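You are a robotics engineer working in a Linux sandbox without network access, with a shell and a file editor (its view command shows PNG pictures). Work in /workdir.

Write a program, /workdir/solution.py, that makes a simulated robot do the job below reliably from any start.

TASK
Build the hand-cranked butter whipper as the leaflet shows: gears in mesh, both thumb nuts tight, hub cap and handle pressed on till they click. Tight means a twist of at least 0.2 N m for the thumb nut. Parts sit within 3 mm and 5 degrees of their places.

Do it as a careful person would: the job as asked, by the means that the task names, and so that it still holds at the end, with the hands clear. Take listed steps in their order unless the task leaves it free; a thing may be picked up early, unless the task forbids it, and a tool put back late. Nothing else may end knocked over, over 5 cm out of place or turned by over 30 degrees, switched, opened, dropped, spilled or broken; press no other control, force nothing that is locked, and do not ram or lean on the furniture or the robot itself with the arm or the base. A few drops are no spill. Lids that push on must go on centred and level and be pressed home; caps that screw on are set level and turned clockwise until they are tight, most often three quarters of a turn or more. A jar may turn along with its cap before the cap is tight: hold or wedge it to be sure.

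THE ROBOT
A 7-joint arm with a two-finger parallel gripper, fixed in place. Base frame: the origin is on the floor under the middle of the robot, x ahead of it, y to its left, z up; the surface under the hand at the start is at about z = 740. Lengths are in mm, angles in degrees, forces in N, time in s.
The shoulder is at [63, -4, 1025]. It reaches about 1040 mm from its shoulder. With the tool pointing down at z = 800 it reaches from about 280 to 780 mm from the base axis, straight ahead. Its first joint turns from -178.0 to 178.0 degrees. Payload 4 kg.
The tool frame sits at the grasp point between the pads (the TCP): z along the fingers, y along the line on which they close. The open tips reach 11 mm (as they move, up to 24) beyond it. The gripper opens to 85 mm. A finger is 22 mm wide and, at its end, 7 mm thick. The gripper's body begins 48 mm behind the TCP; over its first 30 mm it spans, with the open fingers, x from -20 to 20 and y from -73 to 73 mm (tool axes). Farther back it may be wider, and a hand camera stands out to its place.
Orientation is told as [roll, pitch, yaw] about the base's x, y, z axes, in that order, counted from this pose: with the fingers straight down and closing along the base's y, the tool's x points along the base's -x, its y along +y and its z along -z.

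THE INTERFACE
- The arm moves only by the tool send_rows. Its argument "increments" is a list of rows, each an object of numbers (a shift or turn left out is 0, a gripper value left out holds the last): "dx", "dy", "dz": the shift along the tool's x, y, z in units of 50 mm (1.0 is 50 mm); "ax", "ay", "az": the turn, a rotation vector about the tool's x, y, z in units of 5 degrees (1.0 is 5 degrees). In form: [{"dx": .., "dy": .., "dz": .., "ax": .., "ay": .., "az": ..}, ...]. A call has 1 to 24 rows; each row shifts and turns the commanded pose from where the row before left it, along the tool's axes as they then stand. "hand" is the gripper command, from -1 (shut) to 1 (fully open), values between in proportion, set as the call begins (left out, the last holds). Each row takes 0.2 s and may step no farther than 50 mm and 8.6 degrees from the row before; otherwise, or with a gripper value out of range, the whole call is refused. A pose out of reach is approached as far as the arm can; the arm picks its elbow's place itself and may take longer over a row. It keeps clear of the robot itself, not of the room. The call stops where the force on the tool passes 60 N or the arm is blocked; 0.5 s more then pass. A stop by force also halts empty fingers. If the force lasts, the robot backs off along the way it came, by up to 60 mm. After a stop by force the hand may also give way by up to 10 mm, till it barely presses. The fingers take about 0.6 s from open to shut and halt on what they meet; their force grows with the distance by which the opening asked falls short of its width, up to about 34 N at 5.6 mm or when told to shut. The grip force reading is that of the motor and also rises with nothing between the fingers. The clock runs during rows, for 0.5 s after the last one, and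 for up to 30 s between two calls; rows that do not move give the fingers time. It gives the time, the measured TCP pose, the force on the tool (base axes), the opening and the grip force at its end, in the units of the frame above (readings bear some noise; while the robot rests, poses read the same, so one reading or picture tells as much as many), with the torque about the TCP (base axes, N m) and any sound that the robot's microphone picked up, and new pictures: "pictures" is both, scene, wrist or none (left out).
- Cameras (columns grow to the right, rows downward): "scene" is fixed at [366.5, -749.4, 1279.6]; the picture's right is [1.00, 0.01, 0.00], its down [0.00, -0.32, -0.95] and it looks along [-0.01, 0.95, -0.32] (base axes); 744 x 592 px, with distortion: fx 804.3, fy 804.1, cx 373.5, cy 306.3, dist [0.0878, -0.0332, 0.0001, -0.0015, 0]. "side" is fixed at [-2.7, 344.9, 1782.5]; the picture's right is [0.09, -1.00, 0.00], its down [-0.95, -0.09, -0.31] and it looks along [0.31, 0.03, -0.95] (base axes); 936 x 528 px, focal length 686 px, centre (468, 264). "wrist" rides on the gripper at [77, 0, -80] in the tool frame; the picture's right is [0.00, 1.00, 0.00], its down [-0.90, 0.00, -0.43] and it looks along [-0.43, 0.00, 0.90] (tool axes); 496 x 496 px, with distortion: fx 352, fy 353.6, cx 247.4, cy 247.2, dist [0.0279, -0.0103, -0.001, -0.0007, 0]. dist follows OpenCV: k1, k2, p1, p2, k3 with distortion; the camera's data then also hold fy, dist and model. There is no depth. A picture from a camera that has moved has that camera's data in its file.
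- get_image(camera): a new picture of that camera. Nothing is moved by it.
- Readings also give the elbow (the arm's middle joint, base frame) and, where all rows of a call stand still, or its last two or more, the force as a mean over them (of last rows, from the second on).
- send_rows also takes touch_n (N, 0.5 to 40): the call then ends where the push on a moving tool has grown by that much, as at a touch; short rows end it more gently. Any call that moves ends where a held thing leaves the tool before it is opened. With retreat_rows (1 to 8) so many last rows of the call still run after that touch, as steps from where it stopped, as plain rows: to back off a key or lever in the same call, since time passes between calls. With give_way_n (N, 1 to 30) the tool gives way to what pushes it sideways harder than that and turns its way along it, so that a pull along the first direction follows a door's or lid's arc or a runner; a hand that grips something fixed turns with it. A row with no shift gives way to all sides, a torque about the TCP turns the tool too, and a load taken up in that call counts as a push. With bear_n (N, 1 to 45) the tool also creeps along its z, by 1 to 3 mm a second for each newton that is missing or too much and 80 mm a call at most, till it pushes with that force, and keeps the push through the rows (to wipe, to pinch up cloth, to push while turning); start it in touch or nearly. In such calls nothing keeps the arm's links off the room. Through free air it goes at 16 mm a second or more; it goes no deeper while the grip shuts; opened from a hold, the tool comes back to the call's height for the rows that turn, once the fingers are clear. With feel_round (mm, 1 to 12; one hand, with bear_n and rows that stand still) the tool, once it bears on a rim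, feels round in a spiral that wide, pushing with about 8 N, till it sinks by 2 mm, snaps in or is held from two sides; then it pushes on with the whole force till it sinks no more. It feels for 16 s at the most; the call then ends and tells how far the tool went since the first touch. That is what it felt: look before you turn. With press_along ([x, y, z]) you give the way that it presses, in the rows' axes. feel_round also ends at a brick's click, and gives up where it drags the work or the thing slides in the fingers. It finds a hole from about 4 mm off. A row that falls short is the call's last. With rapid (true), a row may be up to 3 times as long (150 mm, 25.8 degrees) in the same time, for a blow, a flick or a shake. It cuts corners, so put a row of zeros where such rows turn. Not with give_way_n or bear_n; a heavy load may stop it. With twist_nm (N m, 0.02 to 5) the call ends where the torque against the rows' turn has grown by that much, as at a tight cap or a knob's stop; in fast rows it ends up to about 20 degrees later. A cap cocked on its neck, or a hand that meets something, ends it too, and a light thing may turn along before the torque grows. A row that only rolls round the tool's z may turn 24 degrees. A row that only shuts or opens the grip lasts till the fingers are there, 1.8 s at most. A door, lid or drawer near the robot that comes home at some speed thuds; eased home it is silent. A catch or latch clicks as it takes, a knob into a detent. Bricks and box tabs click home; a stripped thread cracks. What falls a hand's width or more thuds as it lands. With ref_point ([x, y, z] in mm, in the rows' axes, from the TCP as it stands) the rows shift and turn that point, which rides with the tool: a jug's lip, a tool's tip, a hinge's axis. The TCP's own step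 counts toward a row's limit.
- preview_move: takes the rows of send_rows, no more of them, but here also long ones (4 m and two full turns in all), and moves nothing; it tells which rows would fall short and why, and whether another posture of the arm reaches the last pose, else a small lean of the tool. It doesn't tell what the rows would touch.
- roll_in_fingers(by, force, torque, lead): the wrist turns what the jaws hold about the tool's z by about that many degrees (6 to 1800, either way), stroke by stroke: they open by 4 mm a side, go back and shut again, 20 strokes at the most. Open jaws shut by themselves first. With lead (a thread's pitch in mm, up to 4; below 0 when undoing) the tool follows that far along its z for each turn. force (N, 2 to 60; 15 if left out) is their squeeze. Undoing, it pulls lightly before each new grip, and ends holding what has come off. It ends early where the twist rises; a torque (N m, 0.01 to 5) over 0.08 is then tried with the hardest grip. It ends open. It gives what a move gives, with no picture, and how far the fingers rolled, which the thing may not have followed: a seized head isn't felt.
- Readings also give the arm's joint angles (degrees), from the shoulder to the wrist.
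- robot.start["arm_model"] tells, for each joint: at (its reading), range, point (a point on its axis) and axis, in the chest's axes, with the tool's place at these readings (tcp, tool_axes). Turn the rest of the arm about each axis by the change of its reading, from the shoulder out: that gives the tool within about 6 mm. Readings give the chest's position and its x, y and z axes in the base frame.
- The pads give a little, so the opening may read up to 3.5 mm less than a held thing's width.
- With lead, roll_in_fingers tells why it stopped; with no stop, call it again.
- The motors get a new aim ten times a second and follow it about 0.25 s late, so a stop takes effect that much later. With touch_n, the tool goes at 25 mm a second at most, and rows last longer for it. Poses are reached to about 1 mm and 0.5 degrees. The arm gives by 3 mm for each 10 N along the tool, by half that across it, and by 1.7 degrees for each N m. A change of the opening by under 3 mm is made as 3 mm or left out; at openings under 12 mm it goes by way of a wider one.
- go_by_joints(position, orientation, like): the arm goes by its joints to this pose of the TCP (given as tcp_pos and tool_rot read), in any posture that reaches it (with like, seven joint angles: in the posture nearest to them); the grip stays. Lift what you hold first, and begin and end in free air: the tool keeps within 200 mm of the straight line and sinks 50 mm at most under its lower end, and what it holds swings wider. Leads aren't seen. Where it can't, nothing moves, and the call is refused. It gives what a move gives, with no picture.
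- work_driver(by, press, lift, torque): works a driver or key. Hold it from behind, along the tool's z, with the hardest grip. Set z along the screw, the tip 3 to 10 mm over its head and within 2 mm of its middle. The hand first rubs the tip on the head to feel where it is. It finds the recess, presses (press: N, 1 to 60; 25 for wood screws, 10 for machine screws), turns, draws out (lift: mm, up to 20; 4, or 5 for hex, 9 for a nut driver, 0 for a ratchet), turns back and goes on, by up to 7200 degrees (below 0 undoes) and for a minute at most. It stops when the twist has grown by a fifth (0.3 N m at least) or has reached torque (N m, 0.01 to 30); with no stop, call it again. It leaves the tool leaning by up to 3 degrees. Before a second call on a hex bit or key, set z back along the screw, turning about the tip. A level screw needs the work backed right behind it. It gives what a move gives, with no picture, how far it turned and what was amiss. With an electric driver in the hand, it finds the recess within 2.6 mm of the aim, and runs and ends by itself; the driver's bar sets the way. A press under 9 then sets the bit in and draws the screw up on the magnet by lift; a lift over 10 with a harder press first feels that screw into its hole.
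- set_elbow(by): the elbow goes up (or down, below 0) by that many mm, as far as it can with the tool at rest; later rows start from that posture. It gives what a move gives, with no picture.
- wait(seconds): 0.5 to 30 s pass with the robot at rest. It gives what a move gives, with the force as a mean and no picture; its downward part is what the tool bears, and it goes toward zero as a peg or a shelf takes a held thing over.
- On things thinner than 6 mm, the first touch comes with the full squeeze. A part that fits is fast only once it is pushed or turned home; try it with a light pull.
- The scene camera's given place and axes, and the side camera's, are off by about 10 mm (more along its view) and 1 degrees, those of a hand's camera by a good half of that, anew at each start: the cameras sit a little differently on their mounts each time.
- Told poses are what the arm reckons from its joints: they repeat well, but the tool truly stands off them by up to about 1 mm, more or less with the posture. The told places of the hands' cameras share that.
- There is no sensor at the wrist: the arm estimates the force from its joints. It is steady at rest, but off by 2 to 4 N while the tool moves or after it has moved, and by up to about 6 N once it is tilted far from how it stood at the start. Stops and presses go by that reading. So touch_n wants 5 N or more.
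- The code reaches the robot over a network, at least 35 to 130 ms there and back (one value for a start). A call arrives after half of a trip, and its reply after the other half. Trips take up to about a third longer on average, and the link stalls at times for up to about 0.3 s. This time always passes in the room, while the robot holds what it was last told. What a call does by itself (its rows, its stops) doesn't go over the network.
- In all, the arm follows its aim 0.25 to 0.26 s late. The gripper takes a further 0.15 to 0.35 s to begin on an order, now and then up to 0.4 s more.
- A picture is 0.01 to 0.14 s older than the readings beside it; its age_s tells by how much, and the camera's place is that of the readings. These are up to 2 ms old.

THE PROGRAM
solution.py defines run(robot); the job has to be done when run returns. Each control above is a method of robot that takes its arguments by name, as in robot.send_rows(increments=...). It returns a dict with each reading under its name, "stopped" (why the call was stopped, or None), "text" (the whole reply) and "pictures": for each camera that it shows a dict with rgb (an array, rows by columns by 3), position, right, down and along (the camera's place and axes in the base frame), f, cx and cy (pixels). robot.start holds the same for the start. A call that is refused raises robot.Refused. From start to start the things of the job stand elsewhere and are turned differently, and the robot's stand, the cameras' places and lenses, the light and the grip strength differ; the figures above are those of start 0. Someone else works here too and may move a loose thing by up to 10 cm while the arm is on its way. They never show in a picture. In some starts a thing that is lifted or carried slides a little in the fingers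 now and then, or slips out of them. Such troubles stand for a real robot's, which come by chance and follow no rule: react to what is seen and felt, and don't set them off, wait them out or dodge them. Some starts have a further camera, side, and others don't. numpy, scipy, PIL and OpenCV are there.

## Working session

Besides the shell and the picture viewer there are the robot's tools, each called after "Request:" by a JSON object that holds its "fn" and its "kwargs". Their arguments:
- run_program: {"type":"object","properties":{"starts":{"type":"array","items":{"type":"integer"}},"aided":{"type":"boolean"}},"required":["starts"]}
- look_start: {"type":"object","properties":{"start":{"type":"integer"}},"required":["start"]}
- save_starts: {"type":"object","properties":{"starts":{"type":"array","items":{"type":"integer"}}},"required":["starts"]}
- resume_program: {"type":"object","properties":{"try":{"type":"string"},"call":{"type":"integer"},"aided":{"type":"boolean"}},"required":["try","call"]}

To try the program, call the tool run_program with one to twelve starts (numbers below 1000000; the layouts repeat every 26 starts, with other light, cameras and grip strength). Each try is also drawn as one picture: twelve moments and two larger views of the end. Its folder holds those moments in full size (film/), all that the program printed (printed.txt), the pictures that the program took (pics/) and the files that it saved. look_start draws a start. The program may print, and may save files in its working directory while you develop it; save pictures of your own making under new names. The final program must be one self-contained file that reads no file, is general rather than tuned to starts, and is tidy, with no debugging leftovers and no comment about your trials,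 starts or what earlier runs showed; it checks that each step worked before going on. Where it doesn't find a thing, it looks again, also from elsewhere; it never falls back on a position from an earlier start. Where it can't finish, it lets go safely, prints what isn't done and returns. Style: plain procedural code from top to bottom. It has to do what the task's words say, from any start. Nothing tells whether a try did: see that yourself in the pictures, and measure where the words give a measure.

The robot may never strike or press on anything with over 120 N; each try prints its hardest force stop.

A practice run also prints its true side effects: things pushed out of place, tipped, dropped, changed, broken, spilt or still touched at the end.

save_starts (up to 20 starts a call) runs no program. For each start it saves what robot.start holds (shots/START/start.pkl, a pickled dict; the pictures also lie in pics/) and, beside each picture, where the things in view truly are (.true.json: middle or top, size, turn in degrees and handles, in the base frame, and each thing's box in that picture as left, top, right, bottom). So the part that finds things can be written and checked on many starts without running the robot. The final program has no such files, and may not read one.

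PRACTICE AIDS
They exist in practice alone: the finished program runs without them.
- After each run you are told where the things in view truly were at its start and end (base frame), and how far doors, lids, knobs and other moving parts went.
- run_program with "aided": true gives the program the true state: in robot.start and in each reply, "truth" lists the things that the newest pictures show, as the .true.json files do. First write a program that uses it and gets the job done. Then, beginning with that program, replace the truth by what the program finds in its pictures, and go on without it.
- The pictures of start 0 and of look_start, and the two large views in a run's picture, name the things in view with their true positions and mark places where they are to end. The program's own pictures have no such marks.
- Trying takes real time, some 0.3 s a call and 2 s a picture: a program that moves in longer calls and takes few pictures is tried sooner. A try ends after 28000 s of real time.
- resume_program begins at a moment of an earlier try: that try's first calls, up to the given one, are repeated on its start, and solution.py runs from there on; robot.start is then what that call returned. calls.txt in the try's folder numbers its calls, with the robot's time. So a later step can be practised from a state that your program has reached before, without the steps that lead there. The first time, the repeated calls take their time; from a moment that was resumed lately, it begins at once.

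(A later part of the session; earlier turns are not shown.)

Request:
{"fn": "run_program", "kwargs": {"starts": [63,74,76,77,64,73], "aided": true}}

```text
start 63: the program ran to its end; ended at 783 s after 304 calls; force stops 4, the hardest at 79 N; side effects: whipper leaflet is still touched; picture: runs/030_start63/film.png
truly, at the start (base frame, mm): whipper base middle [334.0, 494.0, 807.0], turned -44.0 degrees; whipper bowl middle [54.0, 541.0, 775.0], turned -94.0 degrees; geared lid middle [153.0, 776.0, 772.0], turned 60.0 degrees; bridge bar middle [630.0, 446.0, 755.0], turned 36.0 degrees; wire beater middle [268.0, 646.0, 780.0], turned -68.0 degrees; brass pinion middle [439.0, 248.0, 745.0], turned 75.0 degrees; blue double gear middle [464.0, 537.0, 751.0], turned -59.0 degrees; red crank gear middle [482.0, 373.0, 767.0], turned 99.0 degrees; crank arm middle [179.0, 606.0, 753.0], turned -23.0 degrees; black spacer sleeve middle [258.0, 391.0, 753.0], turned -47.0 degrees; black spacer sleeve middle [270.0, 321.0, 753.0], turned 21.0 degrees; thumb nut middle [307.0, 385.0, 746.0], turned 47.0 degrees; thumb nut middle [574.0, 304.0, 746.0], turned 112.0 degrees; black hub cap middle [399.0, 296.0, 746.0], turned 122.0 degrees; wooden crank handle middle [703.0, 342.0, 753.0], turned 9.0 degrees; copper onion dome middle [576.0, 117.0, 780.0], turned -45.0 degrees
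truly, at the end (base frame, mm): whipper base middle [333.0, 494.0, 807.0], turned -44.0 degrees; whipper bowl middle [333.0, 495.0, 789.0], turned -109.0 degrees; geared lid middle [334.0, 494.0, 844.0], turned -44.0 degrees; bridge bar middle [334.0, 494.0, 859.0], turned -45.0 degrees; wire beater middle [332.0, 499.0, 800.0], turned -60.0 degrees; brass pinion middle [334.0, 495.0, 835.0], turned 0.0 degrees; blue double gear middle [363.0, 516.0, 842.0], turned -57.0 degrees; red crank gear middle [351.0, 478.0, 870.0], turned 134.0 degrees; crank arm middle [179.0, 606.0, 753.0], turned -23.0 degrees; black spacer sleeve middle [382.0, 446.0, 843.0], turned 14.0 degrees; black spacer sleeve middle [285.0, 541.0, 843.0], turned 5.0 degrees; thumb nut middle [382.0, 446.0, 868.0], turned -8.0 degrees; thumb nut middle [285.0, 541.0, 868.0], turned 114.0 degrees; black hub cap middle [399.0, 296.0, 746.0], turned 122.0 degrees; wooden crank handle middle [703.0, 342.0, 753.0], turned 9.0 degrees; whipper leaflet middle [546.0, 759.0, 883.0], turned -45.0 degrees
crank: it is no longer where it was
crank: it is no longer where it was
crank: stopped in row 20: the force on the tool passed its limit at 60 N (the readings are from after the stop); the commanded pose is now the measured one
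crank: stopped in row 18: the force on the tool passed its limit at 79 N (the readings are from after the stop); the commanded pose is now the measured one
crank: stopped in row 18: the force on the tool passed its limit at 71 N (the readings are from after the stop); the commanded pose is now the measured one
crank: stopped in row 18: the force on the tool passed its limit at 73 N (the readings are from after the stop); the commanded pose is now the measured one
Stopped (no way with the crank). Not done: crank, cap, handle
calls 304 pics 89 real 2200 clock 783.1

start 74: the program ran to its end; ended at 1237 s after 565 calls; force stops 0; side effects: none; picture: runs/030_start74/film.png
truly, at the start (base frame, mm): whipper base middle [380.0, 609.0, 807.0], turned -133.0 degrees; whipper bowl middle [91.0, 632.0, 775.0], turned 40.0 degrees; geared lid middle [216.0, 745.0, 772.0], turned -131.0 degrees; bridge bar middle [731.0, 360.0, 755.0], turned 27.0 degrees; wire beater middle [183.0, 559.0, 780.0], turned 33.0 degrees; brass pinion middle [379.0, 405.0, 745.0], turned 172.0 degrees; blue double gear middle [332.0, 350.0, 751.0], turned -4.0 degrees; red crank gear middle [554.0, 431.0, 767.0], turned -123.0 degrees; crank arm middle [538.0, 253.0, 753.0], turned -53.0 degrees; black spacer sleeve middle [288.0, 427.0, 753.0], turned 25.0 degrees; black spacer sleeve middle [644.0, 288.0, 753.0], turned -57.0 degrees; thumb nut middle [416.0, 277.0, 746.0], turned 111.0 degrees; thumb nut middle [541.0, 138.0, 746.0], turned -70.0 degrees; black hub cap middle [330.0, 480.0, 746.0], turned -118.0 degrees; wooden crank handle middle [412.0, 474.0, 753.0], turned -133.0 degrees; copper onion dome middle [647.0, 117.0, 780.0], turned -45.0 degrees
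truly, at the end (base frame, mm): whipper base middle [381.0, 609.0, 807.0], turned -134.0 degrees; whipper bowl middle [381.0, 610.0, 789.0], turned 7.0 degrees; geared lid middle [381.0, 610.0, 844.0], turned -135.0 degrees; bridge bar middle [381.0, 610.0, 859.0], turned -134.0 degrees; wire beater middle [377.0, 609.0, 800.0], turned 14.0 degrees; brass pinion middle [381.0, 610.0, 835.0], turned -165.0 degrees; blue double gear middle [403.0, 581.0, 842.0], turned 70.0 degrees; red crank gear middle [364.0, 592.0, 870.0], turned -74.0 degrees; crank arm middle [347.0, 574.0, 890.0], turned -133.0 degrees; black spacer sleeve middle [333.0, 561.0, 843.0], turned 9.0 degrees; black spacer sleeve middle [428.0, 658.0, 843.0], turned -27.0 degrees; thumb nut middle [333.0, 560.0, 868.0], turned 101.0 degrees; thumb nut middle [428.0, 658.0, 868.0], turned -67.0 degrees; black hub cap middle [363.0, 592.0, 896.0], turned -104.0 degrees; wooden crank handle middle [428.0, 473.0, 753.0], turned -32.0 degrees; whipper leaflet middle [592.0, 707.0, 873.0], turned -41.0 degrees
blue gear: it is no longer where it was
nut: the fingers did not get round it
nut: it is no longer where it was
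handle: it does not go on
handle: it does not go on
handle: it does not go on
handle: it does not go on
handle: it does not go on
handle: it is no longer where it was
Stopped (no way with the handle). Not done: handle
calls 565 pics 142 real 3565 clock 1236.7

start 76: the program ran to its end; ended at 881 s after 337 calls; force stops 0; side effects: none; picture: runs/030_start76/film.png
truly, at the start (base frame, mm): whipper base middle [451.0, 526.0, 807.0], turned 7.0 degrees; whipper bowl middle [196.0, 548.0, 775.0], turned 44.0 degrees; geared lid middle [137.0, 687.0, 772.0], turned 55.0 degrees; bridge bar middle [720.0, 336.0, 755.0], turned 30.0 degrees; wire beater middle [290.0, 627.0, 780.0], turned -94.0 degrees; brass pinion middle [245.0, 445.0, 745.0], turned 51.0 degrees; blue double gear middle [574.0, 211.0, 751.0], turned -137.0 degrees; red crank gear middle [619.0, 440.0, 767.0], turned -20.0 degrees; crank arm middle [299.0, 756.0, 753.0], turned 33.0 degrees; black spacer sleeve middle [445.0, 331.0, 753.0], turned 101.0 degrees; black spacer sleeve middle [682.0, 400.0, 753.0], turned -34.0 degrees; thumb nut middle [451.0, 204.0, 746.0], turned -58.0 degrees; thumb nut middle [567.0, 358.0, 746.0], turned 100.0 degrees; black hub cap middle [566.0, 103.0, 746.0], turned 174.0 degrees; wooden crank handle middle [335.0, 420.0, 753.0], turned 45.0 degrees; copper onion dome middle [647.0, 117.0, 780.0], turned -45.0 degrees
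truly, at the end (base frame, mm): whipper base middle [451.0, 526.0, 807.0], turned 7.0 degrees; whipper bowl middle [451.0, 525.0, 789.0], turned 14.0 degrees; geared lid middle [451.0, 526.0, 844.0], turned -173.0 degrees; bridge bar middle [451.0, 526.0, 859.0], turned -173.0 degrees; wire beater middle [451.0, 530.0, 800.0], turned -105.0 degrees; brass pinion middle [450.0, 526.0, 835.0], turned 15.0 degrees; blue double gear middle [450.0, 490.0, 842.0], turned -90.0 degrees; red crank gear middle [428.0, 523.0, 870.0], turned -47.0 degrees; crank arm middle [299.0, 756.0, 753.0], turned 33.0 degrees; black spacer sleeve middle [519.0, 535.0, 843.0], turned 117.0 degrees; black spacer sleeve middle [383.0, 518.0, 843.0], turned 115.0 degrees; thumb nut middle [383.0, 517.0, 868.0], turned -54.0 degrees; thumb nut middle [518.0, 534.0, 868.0], turned 88.0 degrees; black hub cap middle [566.0, 103.0, 746.0], turned 174.0 degrees; wooden crank handle middle [335.0, 420.0, 753.0], turned 45.0 degrees; lid rest middle [136.0, 687.0, 746.0], turned -35.0 degrees
red gear: it is no longer where it was
crank: it is no longer where it was
crank: it is no longer where it was
crank: it is no longer where it was
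crank: it is no longer where it was
crank: it is no longer where it was
crank: it is no longer where it was
Stopped (no way with the crank). Not done: crank, cap, handle
calls 337 pics 108 real 2511 clock 880.9

start 77: the program ran to its end; ended at 363 s after 133 calls; force stops 0; side effects: none; picture: runs/030_start77/film.png
truly, at the start (base frame, mm): whipper base middle [444.0, 567.0, 807.0], turned -40.0 degrees; whipper bowl middle [156.0, 654.0, 775.0], turned -47.0 degrees; geared lid middle [278.0, 831.0, 772.0], turned 46.0 degrees; bridge bar middle [562.0, 464.0, 755.0], turned 45.0 degrees; wire beater middle [315.0, 647.0, 780.0], turned -136.0 degrees; brass pinion middle [302.0, 555.0, 745.0], turned 48.0 degrees; blue double gear middle [261.0, 508.0, 751.0], turned -59.0 degrees; red crank gear middle [690.0, 357.0, 767.0], turned 107.0 degrees; crank arm middle [355.0, 762.0, 753.0], turned 73.0 degrees; black spacer sleeve middle [494.0, 283.0, 753.0], turned -23.0 degrees; black spacer sleeve middle [385.0, 457.0, 753.0], turned -33.0 degrees; thumb nut middle [449.0, 419.0, 746.0], turned 21.0 degrees; thumb nut middle [546.0, 260.0, 746.0], turned -20.0 degrees; black hub cap middle [562.0, 311.0, 746.0], turned 95.0 degrees; wooden crank handle middle [444.0, 334.0, 753.0], turned -3.0 degrees; bar rest middle [562.0, 464.0, 746.0], turned -45.0 degrees
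truly, at the end (base frame, mm): whipper base middle [444.0, 567.0, 807.0], turned -40.0 degrees; whipper bowl middle [444.0, 567.0, 789.0], turned -31.0 degrees; geared lid middle [444.0, 567.0, 844.0], turned -40.0 degrees; bridge bar middle [562.0, 464.0, 755.0], turned 45.0 degrees; wire beater middle [449.0, 567.0, 800.0], turned -180.0 degrees; brass pinion middle [444.0, 566.0, 835.0], turned -60.0 degrees; blue double gear middle [261.0, 508.0, 751.0], turned -59.0 degrees; red crank gear middle [690.0, 357.0, 767.0], turned 107.0 degrees; crank arm middle [355.0, 762.0, 753.0], turned 73.0 degrees; black spacer sleeve middle [494.0, 283.0, 753.0], turned -23.0 degrees; black spacer sleeve middle [385.0, 457.0, 753.0], turned -33.0 degrees; thumb nut middle [449.0, 419.0, 746.0], turned 21.0 degrees; thumb nut middle [546.0, 260.0, 746.0], turned -20.0 degrees; black hub cap middle [562.0, 311.0, 746.0], turned 95.0 degrees; wooden crank handle middle [444.0, 334.0, 753.0], turned -3.0 degrees; bar rest middle [562.0, 464.0, 746.0], turned -45.0 degrees
blue gear: it is no longer where it was
blue gear: it is no longer where it was
blue gear: it is no longer where it was
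blue gear: it is no longer where it was
blue gear: it is no longer where it was
blue gear: it is no longer where it was
Stopped (no way with the blue gear). Not done: blue gear, red gear, sleeve, sleeve, bar, nut, nut, crank, cap, handle
calls 133 pics 95 real 667 clock 362.7

start 64: the program ran to its end; ended at 865 s after 346 calls; force stops 0; side effects: none; picture: runs/030_start64/film.png
truly, at the start (base frame, mm): whipper base middle [500.0, 375.0, 807.0], turned -90.0 degrees; whipper bowl middle [358.0, 608.0, 775.0], turned -101.0 degrees; geared lid middle [541.0, 701.0, 772.0], turned 135.0 degrees; bridge bar middle [532.0, 143.0, 755.0], turned -5.0 degrees; wire beater middle [541.0, 534.0, 780.0], turned 105.0 degrees; brass pinion middle [583.0, 43.0, 745.0], turned 156.0 degrees; blue double gear middle [405.0, 511.0, 751.0], turned -180.0 degrees; red crank gear middle [612.0, 216.0, 767.0], turned 179.0 degrees; crank arm middle [369.0, 242.0, 753.0], turned -78.0 degrees; black spacer sleeve middle [370.0, 387.0, 753.0], turned 36.0 degrees; black spacer sleeve middle [622.0, 308.0, 753.0], turned -50.0 degrees; thumb nut middle [370.0, 152.0, 746.0], turned -17.0 degrees; thumb nut middle [732.0, 111.0, 746.0], turned -157.0 degrees; black hub cap middle [401.0, 102.0, 746.0], turned 68.0 degrees; wooden crank handle middle [370.0, 16.0, 753.0], turned 178.0 degrees; copper onion dome middle [390.0, -75.0, 780.0], turned -90.0 degrees
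truly, at the end (base frame, mm): whipper base middle [499.0, 376.0, 807.0], turned -90.0 degrees; whipper bowl middle [500.0, 376.0, 789.0], turned -102.0 degrees; geared lid middle [499.0, 376.0, 844.0], turned 90.0 degrees; bridge bar middle [499.0, 375.0, 859.0], turned 90.0 degrees; wire beater middle [500.0, 372.0, 800.0], turned 90.0 degrees; brass pinion middle [500.0, 376.0, 835.0], turned -91.0 degrees; blue double gear middle [464.0, 381.0, 842.0], turned 147.0 degrees; red crank gear middle [499.0, 399.0, 870.0], turned 149.0 degrees; crank arm middle [500.0, 423.0, 891.0], turned 89.0 degrees; black spacer sleeve middle [499.0, 444.0, 843.0], turned 66.0 degrees; black spacer sleeve middle [500.0, 308.0, 843.0], turned -33.0 degrees; thumb nut middle [500.0, 308.0, 868.0], turned -42.0 degrees; thumb nut middle [499.0, 444.0, 868.0], turned -129.0 degrees; black hub cap middle [499.0, 400.0, 896.0], turned 98.0 degrees; wooden crank handle middle [370.0, 16.0, 753.0], turned 178.0 degrees; copper onion dome middle [390.0, -75.0, 780.0], turned -90.0 degrees
nut: it slipped out of the fingers
handle: a pose was out of reach
handle: a pose was out of reach
handle: a pose was out of reach
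handle: a pose was out of reach
handle: a pose was out of reach
handle: a pose was out of reach
Stopped (no way with the handle). Not done: handle
calls 346 pics 98 real 2523 clock 865.0

start 73: the program ran to its end; ended at 806 s after 341 calls; force stops 2, the hardest at 72 N; side effects: none; picture: runs/030_start73/film.png
truly, at the start (base frame, mm): whipper base middle [600.0, 275.0, 807.0], turned -90.0 degrees; whipper bowl middle [469.0, 377.0, 775.0], turned -9.0 degrees; geared lid middle [563.0, 580.0, 772.0], turned -2.0 degrees; bridge bar middle [630.0, -39.0, 755.0], turned -11.0 degrees; wire beater middle [709.0, 409.0, 780.0], turned -180.0 degrees; brass pinion middle [615.0, 138.0, 745.0], turned 154.0 degrees; blue double gear middle [448.0, 156.0, 751.0], turned 70.0 degrees; red crank gear middle [718.0, 203.0, 767.0], turned 31.0 degrees; crank arm middle [495.0, 246.0, 753.0], turned -124.0 degrees; black spacer sleeve middle [741.0, 52.0, 753.0], turned 171.0 degrees; black spacer sleeve middle [607.0, 77.0, 753.0], turned -139.0 degrees; thumb nut middle [625.0, -136.0, 746.0], turned 114.0 degrees; thumb nut middle [509.0, -13.0, 746.0], turned 77.0 degrees; black hub cap middle [427.0, 275.0, 746.0], turned -46.0 degrees; wooden crank handle middle [641.0, 428.0, 753.0], turned -66.0 degrees; lid rest middle [563.0, 580.0, 746.0], turned -92.0 degrees
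truly, at the end (base frame, mm): whipper base middle [599.0, 276.0, 807.0], turned -89.0 degrees; whipper bowl middle [599.0, 276.0, 789.0], turned -7.0 degrees; geared lid middle [599.0, 275.0, 844.0], turned -89.0 degrees; bridge bar middle [598.0, 276.0, 859.0], turned -89.0 degrees; wire beater middle [603.0, 273.0, 800.0], turned 151.0 degrees; brass pinion middle [599.0, 276.0, 835.0], turned -89.0 degrees; blue double gear middle [634.0, 270.0, 842.0], turned 54.0 degrees; red crank gear middle [599.0, 252.0, 870.0], turned -29.0 degrees; crank arm middle [11.0, 193.0, 59.0], turned 22.0 degrees; black spacer sleeve middle [599.0, 208.0, 843.0], turned -83.0 degrees; black spacer sleeve middle [597.0, 344.0, 843.0], turned -108.0 degrees; thumb nut middle [598.0, 344.0, 868.0], turned 137.0 degrees; thumb nut middle [600.0, 208.0, 868.0], turned 80.0 degrees; black hub cap middle [385.0, 334.0, 746.0], turned 28.0 degrees; wooden crank handle middle [641.0, 428.0, 753.0], turned -66.0 degrees; still leaflet middle [904.0, -505.0, 873.0], turned -90.0 degrees
pinion: it is no longer where it was
crank: it slipped out of the fingers
crank: it is no longer where it was
crank: stopped in row 24: the force on the tool passed its limit at 69 N (the readings are from after the stop); the commanded pose is now the measured one
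crank: stopped in row 3: the force on the tool passed its limit at 72 N (the readings are from after the stop); the commanded pose is now the measured one
crank: stopped in row 24: the arm was blocked (hand on something outside); the commanded pose is now the measured one
crank: stopped in row 24: the arm was blocked (hand on something outside); the commanded pose is now the measured one
Stopped (no way with the crank). Not done: crank, cap, handle
calls 341 pics 96 real 2524 clock 806.3
```

```bash
cd /workdir; head -20 tmp/top.txt | cut -c1-110; echo; echo 63; awk '/STEP 11/{f=1} f' runs/030_start63/log.txt | cut -c1-150 | head -30; echo 76;  awk '/STEP 11/{f=1} f' runs/030_start76/log.txt | cut -c1-150 | head -20; grep -A8 "STEP 5" runs/030_start76/log.txt | cut -c1-150; echo 77; awk '/STEP 4/{f=1} f' runs/030_start77/log.txt | cut -c1-150 | head -12; echo 73;  awk '/STEP 11/{f=1} f' runs/030_start73/log.txt | cut -c1-150 | head -30
```

```text
  PID USER      PR  NI    VIRT    RES    SHR S  %CPU  %MEM     TIME+ COMMAND
    1 root      10 -10   66192  13904  10072 S   0.0   0.3   0:59.68 process_api
    2 root      20   0       0      0      0 S   0.0   0.0   0:00.00 kthreadd
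    3 root      20   0       0      0      0 S   0.0   0.0   0:00.00 pool_workqueue_release
    4 root       0 -20       0      0      0 I   0.0   0.0   0:00.00 kworker/R-rcu_gp
    5 root       0 -20       0      0      0 I   0.0   0.0   0:00.00 kworker/R-sync_wq
    6 root       0 -20       0      0      0 I   0.0   0.0   0:00.00 kworker/R-kvfree_rcu_reclaim
--
  PID USER      PR  NI    VIRT    RES    SHR S  %CPU  %MEM     TIME+ COMMAND
 4665 agent     20   0  546300 166120  51948 R   2.0   4.1   0:02.41 python3.13
 4657 agent     20   0  547052 166752  51808 R   1.9   4.1   0:02.33 python3.13
 4647 agent     20   0  543204 163048  52008 S   1.8   4.0   0:02.22 python3.13
 4669 agent     20   0  544180 163868  51828 S   1.8   4.0   0:02.20 python3.13
 4689 agent     20   0  524000 142368  50660 S   1.2   3.5   0:01.41 python3.13
 4681 agent     20   0  522096 140608  50824 S   1.1   3.4   0:01.35 python3.13
--
  PID USER      PR  NI    VIRT    RES    SHR S  %CPU  %MEM     TIME+ COMMAND
 4669 agent     20   0  544472 166136  53460 R  34.3   4.1   0:43.42 python3.13
 4657 agent     20   0  610696 232412  53480 R  34.2   5.7   0:43.46 python3.13
 4665 agent     20   0  609660 231516  53644 S  33.5   5.7   0:42.60 python3.13

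63
276 ==== STEP 11 crank clock 677.6
276 crank plan 45.3 [-75.1 859.7 812.1] lean 40.0 rolls 58.02 120.52
278   confirm crank 76 0.09 [1.4 1.  0. ] -0.01
278 TROUBLE crank it is no longer where it was
281   whipper 77 0.68 [0.2 0.  0. ] -0.01
284 found again crank [-85.9 855.4 740. ] from [-83.2 869.2 740. ]
284 crank plan 44.84 [-77.1 846.5 812.1] lean 40.0 rolls 63.97 120.5
285   confirm crank 81 0.06 [4.5 3.5 0. ] -3.8
285 TROUBLE crank it is no longer where it was
288   whipper 82 0.68 [-0.1 -0.   0. ] 0.02
291 found again crank [701.8 667.5 740. ] from [-85.9 855.4 740. ]
291   stopover [548. 274.] 100.0
291   detour 284.06 314.41
291 crank plan 284.06 [691.3 660.8 812.1] lean 40.0 rolls -26.21 120.51
292    STOPPED stopped in row 20: the force on the tool passed its limit at 60 N (the readings are from after the stop); the 
292 TROUBLE crank stopped in row 20: the force on the tool passed its limit at 60 N (the readings are from after the stop); the commanded pose is now 
293   whipper 86 0.68 [0.3 0.  0. ] -0.0
293   stopover [548. 274.] 100.0
293   detour 284.06 314.41
293 crank plan 284.06 [691.3 660.8 812.1] lean 40.0 rolls -26.21 120.5
294    STOPPED stopped in row 18: the force on the tool passed its limit at 79 N (the readings are from after the stop); the 
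294 TROUBLE crank stopped in row 18: the force on the tool passed its limit at 79 N (the readings are from after the stop); the commanded pose is now 
297   whipper 87 0.68 [-0.3 -0.2  0. ] 0.02
297   stopover [548. 274.] 100.0
297   detour 284.06 314.41
297 crank plan 284.06 [691.3 660.8 812.1] lean 40.0 rolls -26.21 120.54
298    STOPPED stopped in row 18: the force on the tool passed its limit at 71 N (the readings are from after the stop); the 
298 TROUBLE crank stopped in row 18: the force on the tool passed its limit at 71 N (the readings are from after the stop); the commanded pose is now 
301   whipper 88 0.68 [0.2 0.  0. ] -0.01
301   stopover [548. 274.] 100.0
76
297 ==== STEP 11 crank clock 726.9
297 crank plan 42.61 [-46.7 855.5 812.1] lean 40.0 rolls 60.99 -102.16
299   confirm crank 82 0.04 [-0.   0.5  0. ] 1.08
299 TROUBLE crank it is no longer where it was
303   whipper 83 0.69 [-0.  -0.2  0. ] -0.03
306 found again crank [-22.2 820.5 740. ] from [-54.7 865.  740. ]
306   stopover [526. 310.] 100.0
306   detour 1539.56 64.98
306 crank plan 64.98 [-15.  814.4 812.8] lean 32.0 rolls 64.66 138.39
307   confirm crank 87 0.04 [ 1.6 -4.2  0. ] -0.57
307 TROUBLE crank it is no longer where it was
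310   whipper 88 0.67 [0.3 0.2 0. ] -0.0
313 found again crank [-22.7 820.5 740. ] from [-22.2 820.5 740. ]
313   stopover [526. 310.] 100.0
313   detour 1537.89 64.69
313 crank plan 64.69 [-15.6 814.3 812.8] lean 32.0 rolls 64.44 138.39
314   confirm crank 92 0.05 [ 0.  -5.5  0. ] -2.34
314 TROUBLE crank it is no longer where it was
317   whipper 93 0.68 [-0.4 -0.   0. ] -0.01
320 found again crank [-22.2 820.6 740. ] from [-22.7 820.5 740. ]
76 ==== STEP 5 red gear clock 217.6
76 red gear plan 5.36 [619.  439.8 830.3] lean 8.0 rolls 6.98 15.74
77   confirm red gear 44 0.35 [0.7 1.5 0. ] 105.52
77 TROUBLE red gear it is no longer where it was
80   whipper 45 0.71 [-0.1 -0.1  0. ] -0.04
83 found again red gear [618.5 439.8 739.8] from [618.6 439.4 739.8]
83 red gear plan 5.36 [619.  440.1 830.3] lean 8.0 rolls -7.66 15.69
84   confirm red gear 49 0.37 [ 1.   1.2 -0.1] 67.09
87   around 50 left -0.75 0.69 [-0.8 -1.   0.1] [-0.2 -0.1 -0.2]
77
95 ==== STEP 4 blue gear clock 270.4
95 blue gear plan 6.28 [261.9 508.2 822.7] lean 8.0 rolls 9.06 1.4
96   confirm blue gear 69 0.31 [ 0.2  2.7 -0.1] -0.16
96 TROUBLE blue gear it is no longer where it was
99   whipper 70 0.67 [0.2 0.2 0. ] -0.0
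102 found again blue gear [261.6 507.4 740. ] from [261.8 507.7 739.7]
102 blue gear plan 6.43 [261.8 508.  823. ] lean 8.0 rolls 8.9 1.41
103   confirm blue gear 74 0.32 [-0.   1.5  0.1] 3.08
103 TROUBLE blue gear it is no longer where it was
106   whipper 75 0.68 [-0.3  0.   0. ] 0.0
109 found again blue gear [261.5 507.5 740.1] from [261.6 507.4 740. ]
109 blue gear plan 6.4 [261.7 508.  823.1] lean 8.0 rolls 8.86 1.39
73
307 ==== STEP 11 crank clock 697.9
307 crank plan 40.93 [501.9 256.2 812.6] lean 32.0 rolls 133.26 103.13
308   confirm crank 81 0.72 [-0.7  0.2  0.5] -0.21
311   around 82 left 0.72 0.69 [ 0.1 -0.1  0. ] [0.1 0.8 1.1]
313   grip 83 0.85 [ 0.1  0.2 -0.1] [ 0.  -0.   0.4] gap 28.1
314    STOPPED stopped in row 6: the held thing left the tool; the commanded pose is now the measured one
314    heard thud
314 TROUBLE crank it slipped out of the fingers
315    heard thud
315   whipper 84 0.73 [-0.1  0.1  0. ] 0.0
318 found again crank [867.8  58.  740. ] from [505.6 264.1 775.1]
318   stopover [456. 458.] 80.73
318   detour 262.86 283.93
318 crank plan 262.86 [865.   58.5 812.8] lean 16.0 rolls -14.73 82.26
319   confirm crank 88 0.1 [-2.3 -0.8  0. ] 1.4
319 TROUBLE crank it is no longer where it was
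322   whipper 89 0.7 [ 0.  -0.3  0. ] 0.04
325 found again crank [ 891.8 -371.8  740. ] from [867.8  58.  740. ]
325 crank plan 43.27 [ 882.  -364.1  812.1] lean 40.0 rolls -30.09 113.42
326    STOPPED stopped in row 24: the force on the tool passed its limit at 69 N (the readings are from after the stop); the 
326 TROUBLE crank stopped in row 24: the force on the tool passed its limit at 69 N (the readings are from after the stop); the commanded pose is now 
329   whipper 93 0.72 [0.1 0.1 0. ] -0.02
329 crank plan 43.26 [ 882.  -364.1  812.1] lean 40.0 rolls -30.09 113.39
331    STOPPED stopped in row 3: the force on the tool passed its limit at 72 N (the readings are from after the stop); the c
331 TROUBLE crank stopped in row 3: the force on the tool passed its limit at 72 N (the readings are from after the stop); the commanded pose is now t
334   whipper 94 0.71 [ 0.2 -0.2  0. ] 0.02
334 crank plan 43.26 [ 882.  -364.1  812.1] lean 40.0 rolls -30.09 113.39
335    STOPPED stopped in row 24: the arm was blocked (hand on something outside); the commanded pose is now the measured one
335 TROUBLE crank stopped in row 24: the arm was blocked (hand on something outside); the commanded pose is now the measured one
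338   whipper 95 0.72 [0.1 0.1 0. ] -0.02
```

```bash
cd /workdir; echo 64; grep -B6 -A14 "slipped" runs/030_start64/log.txt | cut -c1-150; awk '/STEP 13/{f=1} f' runs/030_start64/log.txt | cut -c1-250 | head -8; echo 74; awk '/STEP 13/{f=1} f' runs/030_start74/log.txt | cut -c1-150 | head -50;  grep -h -B3 -A8 "did not get round" runs/030_start74/log.txt | cut -c1-150
```

```text
64
195   nut down 2 2224.88 [-0.   0.1 -0.3]
195 ==== STEP 10 nut clock 489.7
195 nut plan 7.17 [733.1 111.7 811.5] lean 0.0 rolls -54.42 -0.15
196   confirm nut 70 0.75 [-0.3 -0.5  0.1] 0.0
199   around 71 left 0.55 0.67 [0.1 0.8 0.1] [1.  0.9 0.8]
201    STOPPED stopped in row 4: the held thing left the tool; the commanded pose is now the measured one
201 TROUBLE nut it slipped out of the fingers
204   whipper 72 0.73 [0.3 0.1 0. ] -0.05
207 found again nut [728.  100.7 739.9] from [732.8 111.2 740. ]
207 nut plan 5.99 [728.  100.7 811.6] lean 0.0 rolls -8.57 -0.13
208   confirm nut 76 0.75 [-0.3 -0.1  0.3] 0.0
211   around 77 left -0.35 0.68 [0.2 0.2 0.1] [0.7 0.4 0.2]
213   grip 78 0.64 [0.1 0.1 0. ] [-0.1 -0.6 -0. ] gap 26.9
214   grip 79 0.65 [0. 0. 0.] [-0.  -0.1 -0. ] gap 26.9
214   whipper 0.58 [-0.2 -0.1] 0.03 free 0.66 [-0.5 -0.4] 0.12
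214   off [ 0.5  0.3 29.4] [-0. -0. -0.]
215   lowered 0 left 0.24 [-0.7  0.3] [2.5, 1.4, 0.7]
218   whipper 80 0.75 [0.2 0.  0. ] -0.04
218   seated 0.73 [-0.3  0.2  0.5] 0.0
218   stroke plan (np.float64(23.78964405156837), np.float64(1.909095914243153e-06), np.float64(89.99999999999999), 180)
222   stroke False 180.09 180.09 z [-0.8 -0.1 -1. ] [-1.4, -2.1, -0.7] 0.0 26.9 558.8
312 ==== STEP 13 handle clock 757.6
312 handle plan 42.69 [356.8  11.5 819.6] lean 32.83 rolls -15.1 -118.4
314    REACH out of reach, approached as far as the arm can: row 9 (row 9: joint 4 at its end (1 is at the shoulder); short by 27.0 mm and 0.0 degrees) [356.2, 11.1, 959.4] [-18.7, -11.0, 0.4, 145.1, -47.8, 27.5, -127.6]
314 TROUBLE handle a pose was out of reach
318   whipper 93 0.73 [-0.6 -0.4  0. ] -0.03
318 handle plan 42.65 [356.8  11.5 819.6] lean 32.83 rolls -15.1 -118.53
320    REACH out of reach, approached as far as the arm can: row 9 (row 9: joint 4 at its end (1 is at the shoulder); short by 26.0 mm and 0.0 degrees) [357.1, 11.4, 957.8] [-23.0, -10.4, -3.2, 145.0, -49.7, 28.1, -125.2]
320 TROUBLE handle a pose was out of reach
74
362 ==== STEP 13 handle clock 870.2
362 handle plan 40.92 [397.5 465.8 819.6] lean 37.36 rolls -108.37 7.15
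363   confirm handle 106 0.68 [-0.3 -0.3  0.2] 0.22
366   around 107 left 0.02 0.64 [ 0.1 -0.1  0. ] [ 0.3  0.5 -0. ]
368   slid? 0.56 0.73 [-0.1  0.5  1.7] [ 0.  -7.  -0.9]
368   grip 108 0.73 [-0.1  0.5  1.7] [ 0.  -7.  -0.9] gap 25.2
370   grip 109 0.72 [-0.  0.  0.] [ 0.  0. -0.] gap 25.2
370   whipper 0.56 [-0.1  0.2] -0.04 free 0.59 [-0.1  0.6] -0.18
370   off [ 0.5  0.2 27.8] [ 0.   0.1 -0.3]
371   lowered 0 left 13.14 [-0.6  1.2] [1.2, -1.5, 1.1]
372   grip 110 0.69 [0.3 0.  0. ] [0.  0.1 0. ] gap 25.2
372   whipper 0.57 [-0.1  0.1] -0.04 free 0.59 [-0.3  0.3] -0.18
372   off [ 0.4  0.2 19.8] [-0.1  0.2  0.2]
373   lowered 1 left 6.94 [-0.7 -0.3] [0.8, -0.3, 1.8]
375   lowered 2 left 6.64 [-0.9  0.3] [1.1, -1.3, 0.8]
377   lowered 3 left 7.04 [-0.9 -0.1] [1.9, -0.5, 1.8]
379   lowered 4 left 6.94 [-0.6  0.3] [1.5, 1.5, 1.5]
381   lowered 5 left 7.14 [-1.3 -0.3] [1.0, -0.8, 3.1]
383   lowered 6 left 6.84 [-1.4 -0. ] [0.3, 0.7, 0.5]
385   lowered 7 left 7.04 [-0.4  0.7] [0.2, 1.5, 1.2]
387   lowered 8 left 7.24 [-1.2 -0.2] [0.6, -1.1, 1.9]
389   lowered 9 left 7.14 [-0.4  0.3] [1.0, 0.2, 2.2]
391   lowered 10 left 7.44 [-0.3  0.7] [1.3, 1.1, 1.1]
393   lowered 11 left 7.24 [-1.  -0.2] [2.5, -0.1, 1.9]
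395   lowered 12 left 7.24 [0.4 0.5] [0.6, 1.2, 1.7]
395 TROUBLE handle it does not go on
398   slid? 0.59 0.74 [0.4 0.  0.4] [-0.   6.8  0.4]
398   grip 111 0.74 [0.4 0.  0.4] [-0.   6.8  0.4] gap 25.2
402   whipper 112 0.57 [-0.1 -0.4  0. ] 0.17
402 handle plan 40.89 [397.5 465.1 819.8] lean 37.36 rolls -109.03 7.14
403   confirm handle 113 0.72 [ 2.4 -0.1  0.2] 1.75
406   around 114 left -0.85 0.65 [-0.   0.2  0. ] [ 1.3 -0.2 -0.6]
408   grip 115 0.67 [-0.2  0.5  0.1] [ 0.  -0.8 -0. ] gap 25.2
410   grip 116 0.7 [ 0.  -0.   0.1] [-0.  -0.1 -0. ] gap 25.2
410   whipper 0.49 [-0.1  0.1] -0.04 free 0.53 [-0.3  0.6] -0.27
410   off [ 0.2 -0.9 27. ] [-0.  -0.4  0.4]
411   lowered 0 left 13.26 [-0.6  0.4] [1.8, -0.5, -0.5]
412   grip 117 0.64 [0.1 0.  0.1] [ 0.  -0.1 -0. ] gap 25.2
412   whipper 0.51 [-0.1  0.1] -0.03 free 0.55 [-0.1  0.6] -0.14
412   off [ 0.  -0.5 18.9] [ 0.  -0.4  0.3]
413   lowered 1 left 12.86 [-0.3  1. ] [1.6, -0.7, -0.5]
415   lowered 2 left 4.66 [-0.9 -0.1] [1.8, -0.7, 1.5]
417   lowered 3 left 3.66 [-0.6  0.1] [1.8, -1.1, 1.5]
419   lowered 4 left 4.36 [-1.4 -0.5] [2.6, -1.6, 0.0]
421   lowered 5 left 3.56 [-0.7  0.5] [2.3, -1.1, 0.4]
423   lowered 6 left 4.06 [-0.9  0.1] [1.6, -0.2, 1.4]
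425   lowered 7 left 4.16 [-1.  -0.1] [1.4, -0.9, 1.1]
427   lowered 8 left 3.46 [-0.9  0. ] [2.5, -0.2, 1.7]
429   lowered 9 left 3.16 [-0.3 -0.2] [1.1, -1.6, 1.2]
431   lowered 10 left 3.56 [-1.2  0.6] [0.4, 0.6, 1.8]
145 nut plan 11.85 [540.  135.6 813.9] lean 16.0 rolls 73.82 -1.03
146   confirm nut 75 0.75 [-0.2 -0.2  0.2] 0.0
149   around 76 left -0.42 0.04 [0.  0.1 0. ] [ 0.5  0.6 -0.4]
149 TROUBLE nut the fingers did not get round it
152   whipper 77 0.74 [ 0.  -0.1  0. ] -0.02
152 nut plan 11.42 [539.8 135.4 814. ] lean 16.0 rolls 73.85 -1.02
153   confirm nut 78 0.03 [-0.3  1.1 -0. ] 0.0
153 TROUBLE nut it is no longer where it was
156   whipper 79 0.74 [ 0.  -0.2  0. ] 0.01
159 found again nut [568.4  92.1 740.2] from [541.2 137.8 740.2]
159 nut plan 10.72 [566.4  90.1 814. ] lean 16.0 rolls 60.8 -1.02
160   confirm nut 83 0.71 [-0.6 -0.   0.1] 0.0
```

```bash
cd /workdir; for s in 63 74 76 77 64 73; do echo == $s; grep -h "calibration\|survey\|nut down\|stroke plan" runs/030_start$s/log.txt | cut -c1-150; grep "lowered" runs/030_start$s/log.txt | awk '{printf "%s:%s ", $3, $5}' | cut -c1-300; echo; done; grep "stroke " runs/030_start74/log.txt | cut -c1-130 | head -44
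```

```text
== 63
20 calibration 0.5 [-2.7 -5.5 -4.1] [-0.  -0.1  0.3]
20 survey, missing []
139   stroke plan (np.float64(23.00170506645088), np.float64(1.2074182791366184e-06), np.float64(90.00000000000001), 180)
202   nut down 2 2228.78 [ 0.  -0.1 -0.3]
213   stroke plan (np.float64(22.524422902272136), np.float64(0.0), np.float64(89.99999999999997), 180)
276   nut down 2 2242.62 [-0.1  0.1  0.2]
0:0.06 0:-0.33 0:14.69 1:2.69 2:1.29 0:-0.8 0:0.22 0:-0.05 0:28.83 1:29.33 2:0.13 0:-0.01 0:0.05 0:0.14 0:0.72 

== 74
21 calibration 0.54 [-0.9  0.5  7.7] [-0.2  0.2 -0. ]
21 survey, missing []
170   stroke plan (np.float64(51.17449415609988), np.float64(24.0), np.float64(72.71771798591696), 120)
257   nut down 2 2225.09 [ 0.  -0.1  0. ]
268   stroke plan (np.float64(24.281035034364855), np.float64(8.537736562175269e-07), np.float64(90.00000000000003), 180)
331   nut down 2 2237.02 [ 0.1  0.1 -0.4]
0:-0.8 0:0.09 0:0.77 0:0.56 0:0.33 0:0.03 0:42.45 1:-0.09 0:41.74 1:41.79 2:-0.51 0:0.33 0:-0.0 0:0.75 0:0.89 0:-0.96 0:13.14 1:6.94 2:6.64 3:7.04 4:6.94 5:7.14 6:6.84 7:7.04 8:7.24 9:7.14 10:7.44 11:7.24 12:7.24 0:13.26 1:12.86 2:4.66 3:3.66 4:4.36 5:3.56 6:4.06 7:4.16 8:3.46 9:3.16 10:3.56 11:2.36

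== 76
20 calibration 0.48 [ 2.1 -4.3  6.6] [-0.2 -0.3  0.5]
20 survey, missing []
140   stroke plan (np.float64(34.07761165151491), np.float64(0.0), np.float64(89.99999999999999), 180)
211   nut down 2 2294.67 [-0.1 -0.1  0.1]
226   stroke plan (np.float64(23.79305097566381), np.float64(0.0), np.float64(89.99999999999999), 180)
297   nut down 2 2285.72 [ 0.1  0.  -0.1]
0:-0.04 0:-0.53 0:0.64 0:0.18 0:0.27 0:-0.25 0:0.06 0:-0.62 0:0.78 0:-0.07 0:3.59 1:4.18 2:-0.22 

== 77
20 calibration 0.5 [-0.4  1.9 -3.9] [-0.  -0.2  0.1]
20 survey, missing ['crank']
34 survey, missing ['crank']
48 survey, missing ['crank']
0:0.01 0:-0.08 0:0.51 0:0.13 

== 64
21 calibration 0.51 [ 0.7 -1.   2.6] [0.2 0.5 0.2]
21 survey, missing []
132   stroke plan (np.float64(23.786945301780168), np.float64(1.7075472840133443e-06), np.float64(90.0), 180)
195   nut down 2 2224.88 [-0.   0.1 -0.3]
218   stroke plan (np.float64(23.78964405156837), np.float64(1.909095914243153e-06), np.float64(89.99999999999999), 180)
281   nut down 2 2244.2 [-0.1 -0.1  0.5]
0:-0.34 0:-0.44 0:0.76 0:0.2 0:0.08 0:-0.06 0:-0.28 0:-0.32 0:0.2 0:0.2 0:0.24 0:0.67 0:-0.22 

== 73
20 calibration 0.57 [ 0.9 -2.8  8.3] [ 0.5  0.7 -0.2]
20 survey, missing []
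146   stroke plan (np.float64(23.785277645340216), np.float64(0.0), np.float64(90.00000000000001), 180)
221   nut down 2 2326.56 [ 0.2 -0.1 -0.5]
232   stroke plan (np.float64(23.030593000995896), np.float64(8.537736562175269e-07), np.float64(90.0), 180)
307   nut down 2 2374.17 [0.  0.1 0.1]
0:0.61 0:0.4 0:35.6 1:35.5 2:0.6 0:0.42 0:0.29 0:-0.12 0:0.06 0:0.04 0:17.98 1:1.08 0:0.51 0:0.2 

170   stroke plan (np.float64(51.17449415609988), np.float64(24.0), np.float64(72.71771798591696), 120)
174   stroke False 120.22 120.22 z [-9.4  5.  -1.8] [3.8, 0.0, 2.9] 0.1 26.5 461.7
178   stroke False 120.32 240.55 z [-9.6  5.  -0.9] [4.2, 1.7, 0.2] 0.01 26.5 471.4
182   stroke False 120.12 360.67 z [-10.2   5.2   0.8] [1.7, 0.0, 1.7] 0.11 25.9 481.1
186   stroke False 120.02 480.7 z [-9.9  5.1  0.1] [0.5, -0.1, 2.8] 0.13 25.9 491.0
190   stroke False 120.02 600.72 z [-9.8  5.4  0.3] [0.6, 1.3, 2.7] -0.07 25.9 500.6
194   stroke False 120.12 720.85 z [-10.1   5.1  -0.5] [1.2, 1.3, 1.8] 0.04 25.9 510.7
198   stroke False 120.12 840.97 z [-10.3   5.1  -0.8] [1.6, 0.8, 2.4] 0.08 25.9 520.4
202   stroke False 120.22 961.19 z [-10.5   5.    1.9] [1.2, 0.6, 2.6] 0.15 25.9 531.0
206   stroke False 120.22 1081.42 z [-10.4   5.4   1.1] [2.3, 1.8, 1.7] 0.0 25.9 540.7
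210   stroke False 120.22 1201.64 z [-9.9  5.1 -1.5] [2.7, 4.6, 0.7] 0.02 25.9 550.3
214   stroke False 120.32 1321.97 z [-10.3   5.   -0.6] [2.1, 4.7, 0.3] 0.04 25.9 560.0
218   stroke False 120.02 1441.99 z [-9.9  4.8 -0.8] [4.0, 1.7, 2.8] 0.22 25.9 570.6
222   stroke False 120.22 1562.22 z [-10.1   4.9   0. ] [2.4, 2.1, 1.1] 0.01 25.9 580.2
226   stroke False 120.12 1682.34 z [-10.    4.6   0.1] [3.0, 4.6, 1.4] -0.01 25.9 589.9
230   stroke False 120.42 1802.76 z [-9.8  4.4 -0.1] [3.5, 2.3, 0.8] 0.08 25.9 599.4
234   stroke False 120.02 1922.79 z [-8.9  4.5 -0.6] [4.4, 2.7, 0.6] 0.15 25.9 609.5
238   stroke False 120.42 2043.21 z [-8.3  4.3 -0.7] [3.3, 1.6, 3.8] 0.0 25.9 619.4
242   stroke False 119.92 2163.14 z [-8.4  4.5  0.1] [6.5, 4.8, 1.6] 0.09 25.9 628.9
246   stroke True 20.52 2183.66 z [-0.9 -2.8 -0.5] [1.7, -0.7, -0.9] -0.07 25.9 636.8
250   stroke True 1.42 2205.09 z [-0.2  1.3  0.4] [2.0, 1.0, -0.4] 0.0 26.8 641.3
268   stroke plan (np.float64(24.281035034364855), np.float64(8.537736562175269e-07), np.float64(90.00000000000003), 180)
272   stroke False 180.22 180.22 z [-0.8  0.5  0.2] [-0.8, -1.1, 0.2] 0.09 26.8 684.9
276   stroke False 179.92 360.15 z [-1.1  0.5 -0.4] [-0.1, 0.1, 2.7] 0.13 26.8 694.1
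280   stroke False 180.22 540.37 z [-1.   0.5  0.1] [-1.3, 0.2, 3.2] 0.07 26.8 703.2
284   stroke False 180.02 720.39 z [-0.6  0.4 -0.6] [-1.5, 1.1, 0.1] 0.09 26.8 712.6
288   stroke False 180.12 900.51 z [-0.8  0.5 -1.3] [0.2, 0.7, -0.3] 0.06 26.8 721.7
292   stroke False 180.12 1080.64 z [-0.6  0.5 -1.6] [0.6, -1.4, 3.0] 0.03 26.8 730.6
296   stroke False 180.02 1260.66 z [-0.8  0.5 -0.1] [-0.6, 0.3, -0.5] 0.07 26.8 741.3
300   stroke False 180.12 1440.78 z [-1.3  0.5 -0.6] [-3.3, -0.3, 2.2] 0.14 26.5 750.2
304   stroke False 180.02 1620.81 z [-1.   0.5 -0.1] [-1.2, 0.0, -0.6] 0.01 26.5 759.1
308   stroke False 180.02 1800.83 z [-1.4  0.5 -0.5] [-0.5, 0.1, 2.1] 0.12 26.5 768.5
312   stroke False 180.22 1981.05 z [-1.1  0.5 -0.7] [-1.9, 0.1, 3.0] 0.1 25.9 777.4
316   stroke False 180.02 2161.08 z [-1.3  0.6 -2.1] [-0.3, -1.2, -0.4] 0.13 25.9 786.6
320   stroke True 32.02 2193.1 z [-0.4  0.1 -0.3] [1.5, -0.8, 0.5] -0.2 25.9 793.6
324   stroke True 3.92 2217.02 z [-0.2  0.2  0. ] [0.2, -0.5, -0.7] -0.1 25.9 798.2
```

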